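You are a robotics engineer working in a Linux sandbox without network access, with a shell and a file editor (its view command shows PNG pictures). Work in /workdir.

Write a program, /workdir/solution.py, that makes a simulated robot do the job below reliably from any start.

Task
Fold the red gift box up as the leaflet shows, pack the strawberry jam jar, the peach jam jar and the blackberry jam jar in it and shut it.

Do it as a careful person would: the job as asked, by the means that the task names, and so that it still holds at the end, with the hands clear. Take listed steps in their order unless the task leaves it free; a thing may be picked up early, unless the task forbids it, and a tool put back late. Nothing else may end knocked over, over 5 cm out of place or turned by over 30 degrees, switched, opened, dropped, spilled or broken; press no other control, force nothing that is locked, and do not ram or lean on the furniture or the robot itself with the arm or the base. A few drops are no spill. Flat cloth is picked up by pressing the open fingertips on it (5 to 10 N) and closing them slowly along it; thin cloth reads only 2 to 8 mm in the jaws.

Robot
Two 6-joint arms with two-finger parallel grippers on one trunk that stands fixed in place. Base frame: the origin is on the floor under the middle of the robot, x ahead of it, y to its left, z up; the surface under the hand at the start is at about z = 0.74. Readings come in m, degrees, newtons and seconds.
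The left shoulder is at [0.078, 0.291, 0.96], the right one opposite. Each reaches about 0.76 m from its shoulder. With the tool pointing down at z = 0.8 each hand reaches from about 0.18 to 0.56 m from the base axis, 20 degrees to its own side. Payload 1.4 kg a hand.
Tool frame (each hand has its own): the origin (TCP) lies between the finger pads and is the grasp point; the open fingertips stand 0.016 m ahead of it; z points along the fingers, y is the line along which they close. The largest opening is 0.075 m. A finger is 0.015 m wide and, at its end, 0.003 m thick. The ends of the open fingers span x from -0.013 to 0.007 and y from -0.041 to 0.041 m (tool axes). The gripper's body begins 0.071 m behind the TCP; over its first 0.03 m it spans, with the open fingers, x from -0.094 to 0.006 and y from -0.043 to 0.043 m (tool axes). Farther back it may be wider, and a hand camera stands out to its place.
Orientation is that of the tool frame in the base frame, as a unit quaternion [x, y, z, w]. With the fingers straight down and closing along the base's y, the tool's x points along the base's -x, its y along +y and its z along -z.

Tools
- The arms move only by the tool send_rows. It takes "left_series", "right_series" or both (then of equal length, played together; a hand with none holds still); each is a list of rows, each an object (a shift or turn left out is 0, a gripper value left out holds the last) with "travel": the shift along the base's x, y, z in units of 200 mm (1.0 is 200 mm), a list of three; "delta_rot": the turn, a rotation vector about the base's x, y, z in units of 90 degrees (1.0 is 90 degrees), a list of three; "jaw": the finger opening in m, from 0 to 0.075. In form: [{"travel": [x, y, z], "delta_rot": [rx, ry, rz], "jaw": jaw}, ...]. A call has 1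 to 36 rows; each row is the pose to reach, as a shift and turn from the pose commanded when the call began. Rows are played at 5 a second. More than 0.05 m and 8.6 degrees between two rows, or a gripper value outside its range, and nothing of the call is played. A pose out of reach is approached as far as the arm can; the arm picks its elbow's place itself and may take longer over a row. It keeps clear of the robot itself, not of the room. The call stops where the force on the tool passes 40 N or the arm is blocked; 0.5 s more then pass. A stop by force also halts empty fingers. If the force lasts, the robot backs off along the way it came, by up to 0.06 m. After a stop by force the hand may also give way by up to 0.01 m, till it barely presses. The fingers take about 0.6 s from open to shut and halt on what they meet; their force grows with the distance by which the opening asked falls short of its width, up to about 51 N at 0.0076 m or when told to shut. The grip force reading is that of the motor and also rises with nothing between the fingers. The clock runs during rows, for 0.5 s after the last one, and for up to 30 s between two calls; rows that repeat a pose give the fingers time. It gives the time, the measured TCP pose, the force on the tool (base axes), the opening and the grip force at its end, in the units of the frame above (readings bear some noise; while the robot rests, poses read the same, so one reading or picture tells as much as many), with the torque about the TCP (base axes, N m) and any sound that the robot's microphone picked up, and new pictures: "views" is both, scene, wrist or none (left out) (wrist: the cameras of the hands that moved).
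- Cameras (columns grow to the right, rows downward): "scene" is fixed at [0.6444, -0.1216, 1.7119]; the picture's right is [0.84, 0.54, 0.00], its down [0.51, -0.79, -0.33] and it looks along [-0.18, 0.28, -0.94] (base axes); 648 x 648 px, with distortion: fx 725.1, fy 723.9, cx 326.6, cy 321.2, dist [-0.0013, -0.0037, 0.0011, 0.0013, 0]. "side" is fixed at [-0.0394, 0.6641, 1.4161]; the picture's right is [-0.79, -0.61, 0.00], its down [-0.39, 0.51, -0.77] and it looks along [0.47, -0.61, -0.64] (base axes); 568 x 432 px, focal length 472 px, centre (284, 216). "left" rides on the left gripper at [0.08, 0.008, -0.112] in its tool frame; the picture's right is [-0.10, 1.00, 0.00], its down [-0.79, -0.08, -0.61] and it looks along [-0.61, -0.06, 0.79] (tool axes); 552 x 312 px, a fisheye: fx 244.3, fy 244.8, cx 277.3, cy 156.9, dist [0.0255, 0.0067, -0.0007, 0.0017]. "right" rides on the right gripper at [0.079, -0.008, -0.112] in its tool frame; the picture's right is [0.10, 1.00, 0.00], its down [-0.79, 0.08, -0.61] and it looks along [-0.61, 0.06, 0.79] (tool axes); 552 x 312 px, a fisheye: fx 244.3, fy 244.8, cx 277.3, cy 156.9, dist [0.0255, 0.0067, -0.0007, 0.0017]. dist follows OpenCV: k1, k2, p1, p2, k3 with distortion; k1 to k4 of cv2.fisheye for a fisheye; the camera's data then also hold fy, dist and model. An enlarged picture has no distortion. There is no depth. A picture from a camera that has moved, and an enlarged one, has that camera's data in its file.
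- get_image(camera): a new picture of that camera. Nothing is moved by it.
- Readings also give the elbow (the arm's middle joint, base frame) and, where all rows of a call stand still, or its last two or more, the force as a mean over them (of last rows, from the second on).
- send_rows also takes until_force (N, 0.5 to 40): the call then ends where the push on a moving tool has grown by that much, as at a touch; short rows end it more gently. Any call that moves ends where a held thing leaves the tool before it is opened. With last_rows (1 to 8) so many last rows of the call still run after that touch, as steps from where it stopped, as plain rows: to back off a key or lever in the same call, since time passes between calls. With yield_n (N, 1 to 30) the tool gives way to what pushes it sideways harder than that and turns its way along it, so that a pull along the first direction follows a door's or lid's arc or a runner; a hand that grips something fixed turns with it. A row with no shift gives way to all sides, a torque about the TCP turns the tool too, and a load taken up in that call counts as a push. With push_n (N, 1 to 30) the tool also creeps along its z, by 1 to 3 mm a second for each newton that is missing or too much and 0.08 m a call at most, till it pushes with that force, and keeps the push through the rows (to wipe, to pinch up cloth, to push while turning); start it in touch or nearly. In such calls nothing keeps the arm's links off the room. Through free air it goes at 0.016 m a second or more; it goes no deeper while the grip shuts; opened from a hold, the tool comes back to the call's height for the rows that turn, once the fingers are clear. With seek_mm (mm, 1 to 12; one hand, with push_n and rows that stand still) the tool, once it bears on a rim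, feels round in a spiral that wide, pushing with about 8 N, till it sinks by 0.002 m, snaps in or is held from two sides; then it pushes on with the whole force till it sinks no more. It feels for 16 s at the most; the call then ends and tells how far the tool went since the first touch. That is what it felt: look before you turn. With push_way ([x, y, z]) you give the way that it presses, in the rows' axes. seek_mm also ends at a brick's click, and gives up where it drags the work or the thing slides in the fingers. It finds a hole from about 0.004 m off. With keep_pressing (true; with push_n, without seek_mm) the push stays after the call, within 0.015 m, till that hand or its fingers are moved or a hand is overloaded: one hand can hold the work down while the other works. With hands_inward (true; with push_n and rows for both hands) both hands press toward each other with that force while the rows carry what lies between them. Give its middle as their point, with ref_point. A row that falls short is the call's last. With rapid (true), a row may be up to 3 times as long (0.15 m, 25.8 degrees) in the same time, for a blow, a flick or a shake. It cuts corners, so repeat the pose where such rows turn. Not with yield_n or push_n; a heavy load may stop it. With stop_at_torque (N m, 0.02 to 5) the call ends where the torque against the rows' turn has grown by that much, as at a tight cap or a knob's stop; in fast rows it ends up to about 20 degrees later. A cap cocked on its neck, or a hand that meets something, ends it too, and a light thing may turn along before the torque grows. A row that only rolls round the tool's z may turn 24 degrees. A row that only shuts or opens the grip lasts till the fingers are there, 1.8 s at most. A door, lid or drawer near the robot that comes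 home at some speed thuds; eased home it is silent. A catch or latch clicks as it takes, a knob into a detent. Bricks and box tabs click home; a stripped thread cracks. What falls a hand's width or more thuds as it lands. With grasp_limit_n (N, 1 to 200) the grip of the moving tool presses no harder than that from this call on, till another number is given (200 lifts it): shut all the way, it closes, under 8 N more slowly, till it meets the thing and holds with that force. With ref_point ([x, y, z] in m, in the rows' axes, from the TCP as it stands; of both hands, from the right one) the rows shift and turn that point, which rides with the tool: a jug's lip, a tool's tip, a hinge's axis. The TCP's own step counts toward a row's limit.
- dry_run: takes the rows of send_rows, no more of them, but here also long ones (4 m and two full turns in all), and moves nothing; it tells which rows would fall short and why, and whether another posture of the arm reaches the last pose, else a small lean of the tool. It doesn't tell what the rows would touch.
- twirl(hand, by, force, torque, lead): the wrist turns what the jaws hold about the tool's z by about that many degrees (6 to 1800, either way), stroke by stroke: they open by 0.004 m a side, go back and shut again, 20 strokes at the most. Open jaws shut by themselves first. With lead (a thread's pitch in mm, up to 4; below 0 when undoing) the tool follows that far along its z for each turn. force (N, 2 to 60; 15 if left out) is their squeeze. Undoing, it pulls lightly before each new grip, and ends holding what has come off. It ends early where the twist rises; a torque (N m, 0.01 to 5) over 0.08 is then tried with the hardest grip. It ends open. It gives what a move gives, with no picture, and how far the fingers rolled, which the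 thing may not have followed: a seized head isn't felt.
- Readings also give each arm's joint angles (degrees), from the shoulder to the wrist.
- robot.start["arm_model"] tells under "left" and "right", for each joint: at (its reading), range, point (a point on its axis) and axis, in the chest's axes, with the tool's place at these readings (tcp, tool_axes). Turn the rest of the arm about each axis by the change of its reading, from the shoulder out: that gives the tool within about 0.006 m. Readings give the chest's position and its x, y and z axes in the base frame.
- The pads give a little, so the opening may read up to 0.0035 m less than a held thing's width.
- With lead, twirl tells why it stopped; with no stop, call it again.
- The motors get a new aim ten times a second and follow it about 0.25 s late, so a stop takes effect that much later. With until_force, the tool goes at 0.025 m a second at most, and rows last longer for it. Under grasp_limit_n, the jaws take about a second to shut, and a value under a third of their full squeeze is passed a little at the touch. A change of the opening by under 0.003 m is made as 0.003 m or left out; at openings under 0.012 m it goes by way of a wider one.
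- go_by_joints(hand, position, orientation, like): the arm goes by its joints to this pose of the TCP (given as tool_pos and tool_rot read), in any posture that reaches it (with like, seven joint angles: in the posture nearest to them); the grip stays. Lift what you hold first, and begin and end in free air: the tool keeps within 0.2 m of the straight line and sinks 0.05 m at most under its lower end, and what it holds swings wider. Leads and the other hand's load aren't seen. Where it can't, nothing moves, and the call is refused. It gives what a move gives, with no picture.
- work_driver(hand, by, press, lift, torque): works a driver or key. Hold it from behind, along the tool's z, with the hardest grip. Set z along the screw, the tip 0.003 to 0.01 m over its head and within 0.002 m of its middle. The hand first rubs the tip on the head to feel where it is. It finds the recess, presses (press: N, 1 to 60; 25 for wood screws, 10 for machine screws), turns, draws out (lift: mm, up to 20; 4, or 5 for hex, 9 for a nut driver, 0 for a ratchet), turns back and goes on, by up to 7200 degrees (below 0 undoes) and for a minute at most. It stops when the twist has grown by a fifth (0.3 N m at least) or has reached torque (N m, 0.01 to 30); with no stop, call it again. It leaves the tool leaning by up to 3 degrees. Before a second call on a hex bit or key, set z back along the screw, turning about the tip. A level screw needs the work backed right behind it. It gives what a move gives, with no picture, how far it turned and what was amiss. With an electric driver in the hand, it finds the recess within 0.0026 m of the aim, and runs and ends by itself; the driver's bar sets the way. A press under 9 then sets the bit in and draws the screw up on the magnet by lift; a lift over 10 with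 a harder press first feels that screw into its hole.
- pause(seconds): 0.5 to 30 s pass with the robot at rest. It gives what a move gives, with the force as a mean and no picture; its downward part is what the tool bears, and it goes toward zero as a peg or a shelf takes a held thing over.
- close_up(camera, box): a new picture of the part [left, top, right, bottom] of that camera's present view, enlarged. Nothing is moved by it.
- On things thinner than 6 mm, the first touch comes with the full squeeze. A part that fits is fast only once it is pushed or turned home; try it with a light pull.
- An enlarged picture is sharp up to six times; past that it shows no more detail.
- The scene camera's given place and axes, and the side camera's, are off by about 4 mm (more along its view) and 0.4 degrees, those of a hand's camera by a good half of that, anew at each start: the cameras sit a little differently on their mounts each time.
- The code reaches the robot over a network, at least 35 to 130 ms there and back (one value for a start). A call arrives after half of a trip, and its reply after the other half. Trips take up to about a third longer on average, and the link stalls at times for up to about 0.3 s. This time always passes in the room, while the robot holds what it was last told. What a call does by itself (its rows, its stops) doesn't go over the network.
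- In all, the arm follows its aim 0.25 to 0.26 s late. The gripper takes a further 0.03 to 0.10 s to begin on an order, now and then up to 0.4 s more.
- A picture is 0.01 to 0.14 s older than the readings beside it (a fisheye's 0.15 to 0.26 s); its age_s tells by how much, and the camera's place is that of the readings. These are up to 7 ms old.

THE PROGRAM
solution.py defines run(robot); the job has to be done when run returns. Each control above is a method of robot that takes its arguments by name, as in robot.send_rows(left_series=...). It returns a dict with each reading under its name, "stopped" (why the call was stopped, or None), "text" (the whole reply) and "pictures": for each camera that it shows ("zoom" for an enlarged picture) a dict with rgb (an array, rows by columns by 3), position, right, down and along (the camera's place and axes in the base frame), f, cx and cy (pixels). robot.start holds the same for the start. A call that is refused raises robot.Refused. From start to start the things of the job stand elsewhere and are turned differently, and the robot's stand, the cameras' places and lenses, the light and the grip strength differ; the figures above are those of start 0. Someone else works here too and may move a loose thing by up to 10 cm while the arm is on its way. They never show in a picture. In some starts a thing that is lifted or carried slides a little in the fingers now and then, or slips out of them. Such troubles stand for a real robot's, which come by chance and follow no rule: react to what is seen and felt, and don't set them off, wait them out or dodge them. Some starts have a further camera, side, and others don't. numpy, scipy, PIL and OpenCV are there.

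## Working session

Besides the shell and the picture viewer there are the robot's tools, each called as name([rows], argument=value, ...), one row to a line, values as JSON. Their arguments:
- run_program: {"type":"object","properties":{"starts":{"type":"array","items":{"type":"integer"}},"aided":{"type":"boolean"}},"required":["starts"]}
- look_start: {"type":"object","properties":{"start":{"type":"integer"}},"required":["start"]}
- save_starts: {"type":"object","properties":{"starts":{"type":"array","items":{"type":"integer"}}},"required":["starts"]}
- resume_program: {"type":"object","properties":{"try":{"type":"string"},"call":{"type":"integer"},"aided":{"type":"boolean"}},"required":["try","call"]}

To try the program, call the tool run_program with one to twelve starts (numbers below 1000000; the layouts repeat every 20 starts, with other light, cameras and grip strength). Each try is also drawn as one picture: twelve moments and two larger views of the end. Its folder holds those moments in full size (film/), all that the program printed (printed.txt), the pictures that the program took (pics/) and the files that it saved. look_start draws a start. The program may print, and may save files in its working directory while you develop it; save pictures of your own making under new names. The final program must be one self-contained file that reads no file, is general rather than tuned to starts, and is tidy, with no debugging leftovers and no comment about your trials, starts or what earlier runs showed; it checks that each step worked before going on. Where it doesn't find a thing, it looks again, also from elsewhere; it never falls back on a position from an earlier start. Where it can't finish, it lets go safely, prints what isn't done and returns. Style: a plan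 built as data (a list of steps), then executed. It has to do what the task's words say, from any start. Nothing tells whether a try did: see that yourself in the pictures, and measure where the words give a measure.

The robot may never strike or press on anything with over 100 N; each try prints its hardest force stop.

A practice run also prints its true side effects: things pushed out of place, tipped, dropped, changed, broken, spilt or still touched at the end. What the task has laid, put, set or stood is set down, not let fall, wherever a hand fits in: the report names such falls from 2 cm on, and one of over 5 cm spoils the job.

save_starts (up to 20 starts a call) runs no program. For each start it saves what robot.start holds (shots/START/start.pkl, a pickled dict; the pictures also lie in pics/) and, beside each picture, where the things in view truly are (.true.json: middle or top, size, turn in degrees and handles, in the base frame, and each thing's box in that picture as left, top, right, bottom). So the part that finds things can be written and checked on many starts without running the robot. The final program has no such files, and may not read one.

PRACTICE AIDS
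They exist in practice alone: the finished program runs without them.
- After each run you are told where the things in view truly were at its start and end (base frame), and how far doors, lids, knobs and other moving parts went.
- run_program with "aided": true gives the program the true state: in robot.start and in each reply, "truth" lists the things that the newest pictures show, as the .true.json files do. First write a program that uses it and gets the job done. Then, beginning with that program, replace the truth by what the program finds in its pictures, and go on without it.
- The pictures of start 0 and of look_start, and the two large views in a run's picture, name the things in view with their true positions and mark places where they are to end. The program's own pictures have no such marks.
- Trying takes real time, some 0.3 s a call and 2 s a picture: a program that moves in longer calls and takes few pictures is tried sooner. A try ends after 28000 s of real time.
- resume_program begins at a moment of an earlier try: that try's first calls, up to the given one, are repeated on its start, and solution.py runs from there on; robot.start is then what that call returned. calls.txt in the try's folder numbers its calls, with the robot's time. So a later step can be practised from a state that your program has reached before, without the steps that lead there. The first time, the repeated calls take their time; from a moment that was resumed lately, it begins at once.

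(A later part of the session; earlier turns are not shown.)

```bash
cd /workdir; wc -l src/*.py dev/*.py
```

```text
   110 src/a_geometry.py
   201 src/b_arm.py
    77 src/c_box.py
   167 src/d_vision.py
   136 src/e_rig.py
   120 src/f_room.py
   126 src/g_job.py
   184 src/h_survey.py
   186 src/i_walls.py
   100 src/j_sides.py
   106 src/k_pack.py
    77 src/y_plan.py
    87 dev/aid.py
    93 dev/arm.py
    50 dev/box.py
    31 dev/c1.py
    18 dev/conv.py
    11 dev/dist.py
    45 dev/dry.py
    10 dev/dry2.py
    37 dev/dry3.py
    38 dev/e1.py
    16 dev/e10.py
    14 dev/e11.py
    20 dev/e12.py
    20 dev/e13.py
    21 dev/e14.py
    16 dev/e15.py
    16 dev/e16.py
    17 dev/e17.py
     6 dev/e18.py
    14 dev/e19.py
    18 dev/e2.py
    15 dev/e20.py
     1 dev/e21.py
     9 dev/e22.py
    11 dev/e23.py
    11 dev/e24.py
    13 dev/e25.py
     2 dev/e26.py
     2 dev/e27.py
     2 dev/e28.py
     2 dev/e29.py
    25 dev/e3.py
     3 dev/e30.py
     3 dev/e31.py
     3 dev/e32.py
     2 dev/e33.py
    19 dev/e4.py
    23 dev/e5.py
    16 dev/e6.py
    15 dev/e7.py
     6 dev/e8.py
    18 dev/e9.py
    64 dev/head.py
   120 dev/lib.py
    17 dev/mont.py
   154 dev/prim.py
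    48 dev/push.py
    21 dev/t_cal.py
    17 dev/t_cal2.py
    35 dev/t_cal3.py
    13 dev/t_find.py
    15 dev/t_fing.py
    12 dev/t_fing2.py
    30 dev/t_fing3.py
    17 dev/t_room.py
    10 dev/x1.py
     3 dev/x2.py
  2965 total
```

```bash
cd /workdir; cat src/a_geometry.py src/b_arm.py src/c_box.py
```

```text
"""Fold the red gift box, pack the three jam jars in it and shut it.

Lengths are in mm, angles in degrees, forces in N.  Poses are 4 x 4 matrices.
The box frame has x along the box (to its right), y toward the lid and z up
from the table.  An end of the box is -1 (left) or +1 (right).
"""
from collections import namedtuple
from functools import lru_cache
from itertools import product

import cv2
import numpy as np
from numpy.linalg import inv, norm
from scipy.sparse.csgraph import dijkstra
from scipy.spatial import cKDTree
from scipy.spatial.distance import cdist
from scipy.spatial.transform import Rotation

TABLE = 740.0
X, Y, Z = np.eye(3)
HANDS = ('left', 'right')
OTHER = {'left': 'right', 'right': 'left'}


class Trouble(Exception):
    """A step did not go as planned; it may be tried again."""


# ---------------------------------------------------------------- geometry

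def unit(v):
    v = np.asarray(v, float)
    return v / (norm(v, axis=-1, keepdims=True) + 1e-12)


def sin(angle):
    return np.sin(np.radians(angle))


def cos(angle):
    return np.cos(np.radians(angle))


def heading(angle):
    return np.array([cos(angle), sin(angle), 0.0])


def rot(axis, angle):
    x, y, z = axis
    K = np.array([[0, -z, y], [z, 0, -x], [-y, x, 0.0]])
    return np.eye(3) + sin(angle) * K + (1 - cos(angle)) * K @ K


def turn_of(R):
    return np.degrees(Rotation.from_matrix(R).as_rotvec())


def pose(R=np.eye(3), p=(0, 0, 0)):
    T = np.eye(4)
    T[:3, :3], T[:3, 3] = R, p
    return T


def shift(*p):
    return pose(p=np.hstack(p))


def twist(x):
    return pose(rot(unit(x[3:]), norm(x[3:])), x[:3])


def apply(T, points):
    return np.asarray(points, float) @ T[:3, :3].T + T[:3, 3]


def on_table(x, y, yaw):
    return pose(rot(Z, yaw), (x, y, TABLE))


def place_of(T):
    return np.array([T[0, 3], T[1, 3], np.degrees(np.arctan2(T[1, 0], T[0, 0]))])


def apart(A, B):
    """Distance and angle between two poses."""
    return norm(B[:3, 3] - A[:3, 3]), norm(turn_of(B[:3, :3] @ A[:3, :3].T))


def blend(A, B, t):
    w = turn_of(B[:3, :3] @ A[:3, :3].T)
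    return pose(rot(unit(w), t * norm(w)) @ A[:3, :3], A[:3, 3] + t * (B[:3, 3] - A[:3, 3]))


def polyline(corners, step):
    return np.vstack([np.linspace(a, b, int(norm(np.subtract(b, a)) / step) + 1, endpoint=False)
                      for a, b in zip(corners, corners[1:])] + [corners[-1]])


def solve_robustly(residuals, start, scale, spread, mean=0.0, rounds=3):
    """Least squares that discounts outliers, with a Gaussian prior on the unknowns."""
    x, spread = np.array(start, float), np.asarray(spread, float)
    for _ in range(rounds):
        r = residuals(x)
        J = np.array([(residuals(x + d) - r) / 1e-3 for d in np.eye(len(x)) * 1e-3]).T
        w = 1 / (scale ** 2 + r ** 2)
        H = J.T @ (J * w[:, None]) + np.diag(spread ** -2.0)
        x = x - np.linalg.solve(H, J.T @ (w * r) + (x - mean) / spread ** 2)
    return x, residuals(x), np.sqrt(np.diag(inv(H)))


# ---------------------------------------------------------------- the arms

JOINTS = [0, 1, 3, 4, 5, 6]
STIFFNESS = np.array([80, 80, 80, 10, 10, 10.0])      # of the joints, N m per radian
LINK_WEIGHTS = np.array([1.47, 0.98, 0.47, 0.4, 0.7]) * 9.81
# What lies between a motor's reading and its link: sag per N m, free play, backlash.
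SAG = np.array([0, 0.045, 0.01, 0.35, 0.2, 0.3])
PLAY = np.array([0, 0, 0, 0.15, 0.15, 0.15])
BACKLASH = np.array([0.14, 0.06, 0.02, 0.075, 0.09, 0.12])
# The unknowns of an arm: the pose of its foot, its joints' offsets, the pose of its camera.
ERROR_MEAN = np.r_[0, 0, -1.3, 0, -0.8, 0, 0, 0.55, np.zeros(10)]
ERROR_SPREAD = np.r_[14, 6, 2, 0.25, 0.3, 0.35, 0.35, 0.15, 0.35, 2.2, 1.7, 1.6, 2.3, 1.3, 2, 0.2, 0.2, 0.2]
FREE = np.zeros(6)
TIP = np.array([0, 0, 16.0])
OPEN = 75
LINK_RADIUS = 42


def read_pose(reply, side):
    return pose(Rotation.from_quat(reply[side + '_tool_rot']).as_matrix(),
                np.multiply(reply[side + '_tool_pos'], 1000))


def camera_pose(picture):
    axes = np.c_[picture['right'], picture['down'], picture['along']]
    return pose(Rotation.from_matrix(axes).as_matrix(), np.multiply(picture['position'], 1000))


@lru_cache(maxsize=None)
def hand_points(gap):
    """Points on the surface of a hand, in its tool frame."""
    parts = []
    for s in (-1, 1):
        for z, y, back in (((16, -15, -32, -50, -68), (0, 0, 2, 4, 4), (-6, -38, -55, -94, -94)),
                           ((16, -10, -32, -50, -68), (2.5, 7, 18, 27, 27), (-6, -32, -55, -94, -94))):
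            for t in (0, 0.33, 0.67, 1):
                parts.append(np.c_[6 + t * (np.array(back) - 6), s * (gap / 2 + np.array(y)), z])
    rack = max(44, 65 - gap / 2)
    for z, front, back, y in ((-64, 6, -94, 44), (-86, 6, -94, 44), (-68, -5, -85, rack), (-86, -5, -85, rack)):
        parts.append([(front, y, z), (front, -y, z), (back, -y, z), (back, y, z), (front, y, z)])
    parts += [[(-44 + 29 * cos(a), 29 * sin(a), z) for z in (-86, -200)] for a in range(0, 360, 60)]
    parts.append([(-15, 0, -123), (75, 0, -123)])
    parts += [[(85 + x, y, -121 + z) for y in (-19, 19)] for x, z in ((15, 0), (-15, 0), (0, 15), (0, -15))]
    return np.vstack([polyline(part, 13) for part in parts])


class Chain:
    """The kinematics of one arm, as its motors read."""

    def __init__(self, start, side):
        model = start['arm_model'][side]
        chest = pose(np.array(start['chest axes']).T, np.multiply(start['chest position'], 1000))
        self.q0 = np.array(model['at'])[JOINTS]
        self.limits = np.array(model['range'])[JOINTS]
        self.points = apply(chest, np.array(model['point'])[JOINTS] * 1000)
        self.axes = unit(np.array(model['axis'])[JOINTS] @ chest[:3, :3].T)
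        axes = Rotation.from_matrix(chest[:3, :3] @ np.array(model['tool_axes']).T).as_matrix()
        self.T0 = pose(axes, apply(chest, np.multiply(model['tcp'], 1000)))

    def links(self, q):
        """The tool's pose and each joint's place and axis."""
        R, p, points, axes = np.eye(3), np.zeros(3), [], []
        for point, axis, angle in zip(self.points, self.axes, q - self.q0):
            points.append(R @ point + p)
            axes.append(R @ axis)
            Q = rot(axis, angle)
            p, R = p + R @ (point - Q @ point), R @ Q
        return pose(R, p) @ self.T0, np.array(points), np.array(axes)

    def tool(self, q):
        return self.links(q)[0]

    def jacobian(self, q):
        """The tool's pose and its motion (m, radians) for a radian of each joint."""
        T, points, axes = self.links(q)
        return T, np.vstack([np.cross(axes, T[:3, 3] - points).T / 1000, axes.T])

    def load(self, q, push=FREE):
        """Joint torques (N m) from the arm's weight, less those of a push by the tool."""
        T, P, axes = self.links(q)
        centres = np.array([(P[1] + P[2]) / 2, (P[2] + P[3]) / 2, (P[3] + P[4]) / 2, P[5],
                            apply(T, [-35, 0, -110])])
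        torque = np.zeros(6)
        for j in range(1, 6):
            lever = LINK_WEIGHTS[j - 1:] @ (centres[j - 1:] - P[j]) / 1000
            torque[j] = axes[j, 1] * lever[0] - axes[j, 0] * lever[1]
        return torque - self.jacobian(q)[1].T @ push if push.any() else torque

    def reach(self, G, q, rounds=30):
        """Joint angles near q that give the pose G, and by how much they miss it."""
        weight = np.array([1, 1, 1, 0.2, 0.2, 0.2])
        for _ in range(rounds):
            T, J = self.jacobian(q)
            miss = weight * np.r_[(G[:3, 3] - T[:3, 3]) / 1000, np.radians(turn_of(G[:3, :3] @ T[:3, :3].T))]
            if norm(miss) < 2e-5:
                break
            J = J * weight[:, None]
            step = np.degrees(np.linalg.solve(J.T @ J + 1e-5 * np.eye(6), J.T @ miss))
            q = np.clip(q + step * min(1, 25 / (max(abs(step)) + 1e-9)), *self.limits.T)
        return q, norm(miss) * 1000

    def posture(self, G):
        """The elbow-up joint angles for a pose, in closed form; None out of reach."""
        P, A = self.points, self.axes
        out0 = np.cross(A[1], Z)
        out0 *= np.sign(out0 @ (P[3] - P[0]))
        across0, z0, z = np.cross(Z, out0), self.T0[:3, 2], G[:3, 2]
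        wrist0 = P[5] + A[5] * ((P[4] - P[5]) @ A[5])
        wrist = apply(G @ inv(self.T0), wrist0)
        out = unit((wrist - P[0]) * [1, 1, 0])

        def plane(v, way):
            return complex(v @ way, -v[2])
        upper, fore, last = (plane(v, out0) for v in (P[2] - P[1], P[3] - P[2], wrist0 - P[3]))
        hand = plane(z, out) / (abs(plane(z, out)) + 1e-12) * abs(last)
        span = plane(wrist - P[0], out) - plane(P[1] - P[0], out0) - hand
        k = (abs(upper) ** 2 + abs(span) ** 2 - abs(fore) ** 2) / (2 * abs(upper) * abs(span))
        if abs(k) >= 1:
            return None
        elbow = span / abs(span) * abs(upper) * np.exp(-1j * np.arccos(k))
        t = np.angle([elbow / upper, (span - elbow) / fore, hand / last])
        change = np.degrees([np.arctan2(out @ across0, out @ out0), t[0], t[1] - t[0], t[2] - t[1],
                             np.arcsin(z0 @ across0) - np.arcsin(np.clip(z @ np.cross(Z, out), -1, 1)), 0])
        sign = np.sign((A * [Z, across0, across0, across0, np.cross(across0, wrist0 - P[3]), z0]).sum(1))
        change *= sign
        rest = self.tool(self.q0 + change)[:3, :3].T @ G[:3, :3]
        change[5] = sign[5] * np.degrees(np.arctan2(rest[1, 0], rest[0, 0]))
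        middle = self.limits.mean(1)
        return (self.q0 + change - middle + 180) % 360 - 180 + middle

    def margin(self, q):
        """How far a posture is from the nearest joint limit."""
        return -99 if q is None else min((q - self.limits[:, 0]).min(), (self.limits[:, 1] - q).min())


Row = namedtuple('Row', 'command q way push jaw')


class Arm:
    """One arm: where its tool truly is, and what to command to get it somewhere."""

    def __init__(self, start, side):
        self.side, self.chain = side, Chain(start, side)
        self.errors = ERROR_MEAN
        self.mount = inv(read_pose(start, side)) @ camera_pose(start['pictures'][side])
        self.read(start)
        self.row = Row(read_pose(start, side), self.q, np.zeros(6), FREE, OPEN)
        self.bias, self.cargo = np.zeros(6), np.zeros((0, 3))

    def read(self, reply):
        coarse = np.array(reply[self.side + '_joint angles'], float)[JOINTS]
        self.q = self.chain.reach(read_pose(reply, self.side), coarse, 4)[0]
        self.gap = reply[self.side + '_finger_gap'] * 1000
        self.force = np.array(reply[self.side + '_wrist_force'])

    def true_pose(self, q, way=0.0, push=FREE, errors=None):
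        """The tool's true pose at readings q; way tells how each joint last turned."""
        e = self.errors if errors is None else errors
        load = self.chain.load(q, push)
        bent = q + e[6:12] + SAG * (load - [0, 8, 5, 0, 0, 0]) + PLAY * np.tanh(load / 0.1) - BACKLASH * way
        foot = shift(self.chain.points[0])
        return foot @ twist(e[:6]) @ inv(foot) @ self.chain.tool(bent)

    def camera(self, q, way, push=FREE, errors=None):
        e = self.errors if errors is None else errors
        return self.true_pose(q, way, push, e) @ twist(e[12:]) @ self.mount

    @property
    def now(self):
        return self.true_pose(self.q, self.row.way, self.row.push)

    @property
    def aim(self):
        return self.true_pose(self.row.q, self.row.way, self.row.push)

    def posture(self, G):
        """About the readings at which the tool truly has the pose G; None out of reach."""
        q = self.chain.posture(G @ shift(0, 0, -10))
        return q if q is None else self.chain.posture(G @ inv(self.true_pose(q)) @ self.chain.tool(q))

    def solve(self, G, q, way=0.0, push=FREE):
        """The readings near q at which the tool truly has the pose G."""
        for _ in range(3):
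            q, miss = self.chain.reach(G @ inv(self.true_pose(q, way, push)) @ self.chain.tool(q), q)
        if miss > 3:
            raise Trouble(f'out of the {self.side} arm\'s reach')
        return q

    def make_row(self, q, way, push, jaw):
        """Command beyond q by what joint friction and the wanted push take up."""
        friction = [0.35, 0.1, 0.1, 0.43, 0.54, 0.68] + abs(self.chain.load(q, push)) * [0, 0.125, 0.185, 0.78, 0.9, 0.7]
        give = np.degrees(self.chain.jacobian(q)[1].T @ push / STIFFNESS)
        return Row(self.chain.tool(q + way * friction + give + self.bias), q, way, push, jaw)

    def body(self, q, gap):
        """Points on the hand and what it carries, and points along the middle of the links."""
        joints = self.chain.links(q)[1]
        links = np.vstack([np.linspace(a, b, 8) for a, b in zip(joints[1:5], joints[2:6])])
        return apply(self.true_pose(q), np.vstack([hand_points(round(gap)), self.cargo])), links


# ---------------------------------------------------------------- the box

Panel = namedtuple('Panel', 'parent crease axis outline')
END = {-1: 'L', 1: 'R'}
HAND_AT = {-1: 'left', 1: 'right'}
CARD = 3.0


def cut_blank():
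    """The panels of the flat blank, each after the one that it hangs on."""
    def across(half):
        return half + [(-x, y) for x, y in half[::-1] if x]

    def along(half):
        return half + [(x, -y) for x, y in half[::-1]]
    panels = {
        'base': (None, (0, 0), X, across([(90.7, -46.6), (90.7, 46.6)])),
        'front': ('base', (0, -46.6), -X,
                  across([(0, -93.4), (5.4, -95), (9.3, -99), (11, -104.2), (87.5, -104.2), (87.5, -46.6)])),
        'back': ('base', (0, 46.6), X, across([(87.5, 46.6), (87.5, 104.4)])),
        'lid': ('back', (0, 104.4), X, across([(80, 104.4), (80, 194.6)])),
        'tuck': ('lid', (0, 194.6), X,
                 across([(74.6, 194.6), (74.6, 223), (73, 231.8), (68.3, 238.8), (61.3, 243.6), (52.4, 245.2)]))}
    ear = [(87.4, 49.8), (125.4, 49.8), (129.4, 53.9), (129.4, 86.5), (104.6, 101.1), (87.4, 102.2)]
    wing = [(79.4, 107.2), (87, 108.6), (95.5, 112.2), (103.5, 117.8), (112, 125.5), (120, 134.5),
            (127.9, 145.2), (127.9, 170.2), (79.4, 187.3)]
    for e, end in END.items():
        for name, parent, crease, outline in (
                ('front ear', 'front', 87.4, [(x, -y) for x, y in ear]),
                ('back ear', 'back', 87.4, ear),
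                ('wing', 'lid', 79.4, wing),
                ('outer', 'base', 90.7, along([(90.7, 46.8), (96, 47.8), (149.2, 47.8)])),
                ('top', 'outer' + end, 149.2, along([(149.2, 43.7), (155.7, 43.7)])),
                ('inner', 'top' + end, 155.7, along([(155.7, 43.7), (211, 40.7), (211, 10), (214, 8.2)]))):
            panels[name + end] = (parent, (e * crease, 0), -e * Y, [(e * x, y) for x, y in outline])
    return {name: Panel(parent, np.r_[crease, CARD / 2], axis, np.array([(*p, CARD / 2) for p in outline]))
            for name, (parent, crease, axis, outline) in panels.items()}


def fill(outline, step=5):
    """Points all over a panel."""
    low, high = outline.min(0), outline.max(0)
    contour = outline[:, :2].astype('f4')
    grid = [(x, y, CARD / 2) for x in np.arange(low[0], high[0], step) for y in np.arange(low[1], high[1], step)
            if cv2.pointPolygonTest(contour, (float(x), float(y)), False) > 0]
    return np.vstack([polyline([*outline, outline[0]], step), *grid])


PANELS = cut_blank()
FACES = {name: fill(panel.outline) for name, panel in PANELS.items()}
RIMS = {name: polyline([*panel.outline, panel.outline[0]], 6) for name, panel in PANELS.items()}
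FLAT = dict.fromkeys(PANELS, 0.0)


def frames(angles, B=np.eye(4)):
    """For each panel, the move that takes it from the flat blank to where it is."""
    out = {}
    for name, panel in PANELS.items():
        R = rot(panel.axis, angles.get(name, 0))
        out[name] = out.get(panel.parent, B) @ pose(R, panel.crease - R @ panel.crease)
    return out


def surface(angles, B=np.eye(4)):
    return np.vstack([apply(T, FACES[name]) for name, T in frames(angles, B).items()])


def lineage(name):
    return [name] + lineage(PANELS[name].parent) if name else []


def face(name, angles):
    """A panel's crease, its direction away from the crease and its inner normal, in the box frame."""
    panel, T = PANELS[name], frames(angles)[name]
    return apply(T, panel.crease), T[:3, :3] @ np.cross(Z, panel.axis), T[:3, 2]
```

```bash
cd /workdir; cat src/e_rig.py src/f_room.py
```

```text
# ---------------------------------------------------------------- moving

Aim = namedtuple('Aim', 'T push jaw', defaults=(FREE, None))


def lean(toward, tilt, camera):
    """Tool axes: the fingers point down, tilted toward a level direction; the camera's side is given."""
    x = unit([camera[0], camera[1], 0])
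    return rot(np.cross(unit([toward[0], toward[1], 0]), Z), tilt) @ np.c_[x, np.cross(-Z, x), -Z]


def at(place, R, point=TIP, force=None, jaw=None):
    """The aim that puts a point of the tool at a place, pushing there with a force."""
    push = FREE if force is None else np.r_[force, np.cross(R @ point, force) / 1000]
    return Aim(pose(R, place - R @ point), push, jaw)


def fingertip(R, toward, gap, corner=0):
    """The end of the pad of the finger that lies toward a direction."""
    return TIP + [corner, np.sign(R[:, 1] @ toward) * gap / 2, 0]


def placed(B, aim):
    return Aim(B @ aim.T, (aim.push.reshape(2, 3) @ B[:3, :3].T).ravel(), aim.jaw)


def backed(aim, distance):
    """The same aim, drawn back along the fingers and without its push."""
    return Aim(aim.T @ shift(0, 0, -distance), FREE, aim.jaw)


def raised(aim, height):
    return Aim(shift(0, 0, height) @ aim.T, FREE, aim.jaw)


class Rig:
    """Both arms, and the calls that move them."""

    def __init__(self, robot):
        self.robot = robot
        self.arms = {side: Arm(robot.start, side) for side in HANDS}
        self.clicks = 0

    def move(self, hand, aims, speed=20, spin=5, rest=2, **options):
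        """Take the tool through the aims on straight lines, by at most speed mm and spin degrees a row."""
        arm, rows = self.arms[hand], []
        last, row = Aim(arm.aim, arm.row.push, arm.row.jaw), arm.row
        for aim in aims:
            aim = aim._replace(jaw=last.jaw if aim.jaw is None else aim.jaw)
            distance, angle = apart(last.T, aim.T)
            count = int(np.ceil(max(distance / speed, angle / spin, norm((aim.push - last.push)[:3]) / 2.5,
                                    abs(aim.jaw - last.jaw) / max(speed, 5), 0.1)))
            for t in np.arange(1, count + 1) / count:
                push = last.push + t * (aim.push - last.push)
                q = arm.solve(blend(last.T, aim.T, t), row.q, row.way, push)
                way = np.clip(row.way + (q - row.q) / 0.12, -1, 1)
                row = arm.make_row(q, way, push, last.jaw + t * (aim.jaw - last.jaw))
                rows.append(row)
            last = aim
        return self.play({hand: rows + [row] * rest}, **options)

    def swing(self, routes, jaw=None, rest=2, **options):
        """Take free arms through postures, joint by joint; the fingers go to jaw at the end."""
        plans = {}
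        for hand, route in routes.items():
            arm = self.arms[hand]
            arm.bias, row, plans[hand] = np.zeros(6), arm.row, []
            for goal in route:
                for q in np.linspace(row.q, goal, int(abs(goal - row.q).max() / 6.5) + 2)[1:]:
                    way = np.clip(row.way + (q - row.q) / 0.12, -1, 1)
                    row = arm.make_row(q, way, FREE, row.jaw)
                    plans[hand].append(row)
                plans[hand].append(row)
            plans[hand].append(row if jaw is None else row._replace(jaw=jaw))
        count = max(map(len, plans.values())) + rest - 2
        return self.play({hand: rows + rows[-1:] * (count - len(rows)) for hand, rows in plans.items()}, **options)

    def grip(self, hand, jaw, force=200, rows=4):
        """Move the fingers alone; gives the opening at which they end."""
        arm = self.arms[hand]
        self.play({hand: [arm.row._replace(jaw=jaw)] * rows}, grasp_limit_n=force)
        return arm.gap

    def settle(self, hand, tolerance=0.8, limit=1):
        """Nudge an arm until it has got to where it is aimed, by at most limit degrees a joint."""
        arm = self.arms[hand]
        for _ in range(4):
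            distance, angle = apart(arm.now @ shift(TIP), arm.aim @ shift(TIP))
            if distance < tolerance and angle < tolerance / 2:
                break
            row, miss = arm.row, arm.row.q - arm.q
            off = abs(miss) > 0.06
            arm.bias = np.clip(arm.bias + miss * (off & (miss * row.way > 0)), -limit, limit)
            self.play({hand: [arm.make_row(row.q, np.where(off, np.sign(miss), row.way), row.push, row.jaw)] * 2})

    def play(self, plans, views='none', **options):
        queue, commands = [], {hand: self.arms[hand].row.command for hand in plans}
        for rows in zip(*plans.values()):
            rows = dict(zip(plans, rows))
            count = int(max(max(np.divide(apart(commands[h], rows[h].command), (46, 8.2))) for h in rows)) + 1
            queue += [{h: row._replace(command=blend(commands[h], row.command, k / count)) for h, row in rows.items()}
                      for k in range(1, count + 1)]
            commands = {h: row.command for h, row in rows.items()}
        slips = 0
        while queue:
            batch = queue[:36]
            series = {hand + '_series': [self.order(hand, rows[hand]) for rows in batch] for hand in plans}
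            if views != 'none' and len(queue) <= 36:
                options['views'] = views
            reply = self.robot.send_rows(**series, **options)
            for arm in self.arms.values():
                arm.read(reply)
            for hand, row in batch[-1].items():
                self.arms[hand].row = row
            self.clicks += 'click' in str(reply.get('heard'))
            stop = reply['stopped'] or next((key for key in reply if 'out of reach' in key), None)
            if not stop:
                queue = queue[36:]
                continue
            for hand in plans:
                arm = self.arms[hand]
                arm.row = Row(read_pose(reply, hand), arm.q, np.zeros(6), FREE, arm.row.jaw)
            slips += 1
            if 'left the tool' not in stop or slips > 3:
                raise Trouble(stop)
            done = int(''.join(filter(str.isdigit, stop.split('row')[-1][:4])) or 1)
            return self.play({h: [rows[h] for rows in queue[min(done, len(batch)) - 1:]] for h in plans}, **options)
        return reply

    def order(self, hand, row):
        start = self.arms[hand].row.command
        return {'travel': list((row.command[:3, 3] - start[:3, 3]) / 200),
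                'delta_rot': list(turn_of(row.command[:3, :3] @ start[:3, :3].T) / 90),
                'jaw': float(row.jaw) / 1000}


# ---------------------------------------------------------------- the room

JAR_WIDTH, JAR_HEIGHT = 42.0, 35.0


class Room:
    """The table's front edge, the loose jars, and how far each spot is from something low or tall."""
    CELL = 5
    XS, YS = np.arange(100, 860, CELL), np.arange(-700, 800, CELL)
    LOW, TALL = TABLE + 14, TABLE + 230

    def __init__(self):
        self.edge, self.jars = 0.0, {}
        self.taken = self.low = np.zeros((len(self.XS), len(self.YS)), bool)
        self.measure()

    def survey(self, view, known):
        """Map what is neither bare table nor among the known pixels; the tray is what lies under the jars."""
        def mapped(image):
            return view.from_above(image, self.XS, self.YS, TABLE) > 0.5
        green = view.rgb[..., 1]
        bare, known = mapped(view.wood & (green > 0.5 * np.median(green[view.wood]))), mapped(known)
        seen = mapped(np.ones(green.shape)) & ~known
        ahead = abs(self.YS) < 450
        share = (bare & seen)[:, ahead].sum(1) / (seen[:, ahead].sum(1) + 5)
        self.edge = self.XS[np.argmax(share > 0.5)]
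        taken = (seen & ~bare & (self.XS[:, None] > self.edge + 10)).astype('u1')
        taken = cv2.morphologyEx(taken, cv2.MORPH_CLOSE, np.ones((5, 5)))
        self.taken = cv2.morphologyEx(taken, cv2.MORPH_OPEN, np.ones((4, 4))) > 0
        cells = np.stack(np.meshgrid(self.XS, self.YS, indexing='ij'), -1)
        self.low = np.any([norm(cells - jar[:2], axis=2) < 115 for jar in self.jars.values()], axis=0)
        self.measure()

    def measure(self):
        self.spaces = [np.minimum(cv2.distanceTransform((~(self.taken & kind)).astype('u1'), cv2.DIST_L2, 5), 99)
                       * self.CELL for kind in (self.low, ~self.low)]

    def clearance(self, points):
        """Each point's distance from the things on the table."""
        i, j = (np.clip(np.round((points[..., k] - axis[0]) / self.CELL), 0, len(axis) - 1).astype(int)
                for k, axis in enumerate((self.XS, self.YS)))
        things = [(space[i, j], top) for space, top in zip(self.spaces, (self.LOW, self.TALL))]
        things += [(norm(points[..., :2] - top[:2], axis=-1) - JAR_WIDTH / 2, top[2]) for top in self.jars.values()]
        return np.min([np.hypot(np.maximum(beside, 0), np.maximum(points[..., 2] - top, 0))
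                       for beside, top in things], axis=0)


class Space:
    """What one arm has to keep clear of."""

    def __init__(self, job, hand):
        self.arm, self.room, other = job.arms[hand], job.room, job.arms[OTHER[hand]]
        self.shoulders = np.array([arm.chain.points[0, :2] for arm in job.arms.values()])
        self.trees = [cKDTree(points) for points in (*other.body(other.q, other.gap), surface(job.angles, job.B))]

    def from_trunk(self, q, gap):
        """How far the hand stays out of the space that the robot keeps free round its stand and shoulders."""
        points = apply(self.arm.chain.tool(q), hand_points(round(gap)))
        stand = np.hypot(np.maximum(points[:, 0] - 155, 0), np.maximum(points[:, 2] - 910, 0)) - 28
        columns = np.hypot(cdist(points[:, :2], self.shoulders).min(1), np.maximum(points[:, 2] - 1050, 0)) - 100
        return min(stand.min(), columns.min())

    def ease(self, aims):
        """The least room (mm, or degrees of a joint) that the arm has at these aims, box and other arm aside."""
        least = np.inf
        for aim in aims:
            q, gap = self.arm.posture(aim.T), aim.jaw or 0
            if q is None:
                return -99
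            points = apply(aim.T, hand_points(round(gap))[::2])
            least = min(least, self.arm.chain.margin(q), self.from_trunk(q, gap) + 5,
                        self.room.clearance(points).min() - 3)
        return least

    def clearance(self, q, gap):
        hand, links = self.arm.body(q, gap)
        found = [hand[:, 2].min() - TABLE, self.from_trunk(q, gap) + 8]
        for points, radius in ((hand, 0), (links, LINK_RADIUS)):
            found.append(self.room.clearance(points).min() - radius)
            for tree, thickness in zip(self.trees, (18, 18 + LINK_RADIUS, CARD / 2)):
                near = tree.query(points, distance_upper_bound=radius + thickness + 30)[0].min()
                found.append(near - radius - thickness)
        return min(found)

    def route(self, start, goal, gap):
        """Postures that lead from start to goal, with straight joint moves between them."""
        chain, stops = self.arm.chain, [start, goal]
        for q in (start, goal):
            T = chain.tool(q)
            level = (T[:3, 3] - chain.points[0]) * [1, 1, 0]
            upright = pose(lean(X, 0, -level), T[:3, 3])
            home = (np.array([330, chain.points[0, 1] * 1.25, 1000]) - T[:3, 3])
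            for back, move, straighten in ((45, 0 * Z, 0), (0, 50 * Z, 0), (50, 60 * Z, 0), (110, 20 * Z, 0),
                                           (0, 130 * Z, 0.3), (40, 170 * Z, 0.6), (0, home, 0), (0, home, 1)):
                stops.append(chain.posture(shift(move) @ blend(T, upright, straighten) @ shift(0, 0, -back)))
        stops = np.array(stops[:2] + [q for q in stops[2:] if chain.margin(q) > 3])
        at_ends = np.array([self.clearance(q, gap) for q in (start, goal)]) - 2
        weight = np.array([8, 8, 6, 4, 4, 1.5])     # about how many mm the hand goes for a degree of each joint

        def is_free(a, b):
            way = np.linspace(a, b, int(norm((b - a) * weight) / 18) + 2)
            needed = np.minimum(14, (at_ends + 0.12 * cdist(way * weight, stops[:2] * weight)).min(1))
            return all(self.clearance(way[k], gap) > needed[k] for k in np.argsort(np.arange(len(way)) % 4))
        costs, free = cdist(stops, stops, 'chebyshev') + 10, set()
        while True:
            before = dijkstra(costs, indices=0, return_predecessors=True)[1]
            if before[1] < 0:
                raise Trouble(f'no free way for the {self.arm.side} arm')
            path = [1]
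            while path[0]:
                path.insert(0, before[path[0]])
            for leg in zip(path, path[1:]):
                if leg not in free and not is_free(*stops[list(leg)]):
                    costs[leg] = np.inf
                    break
                free.add(leg)
            else:
                return stops[path[1:]]
```

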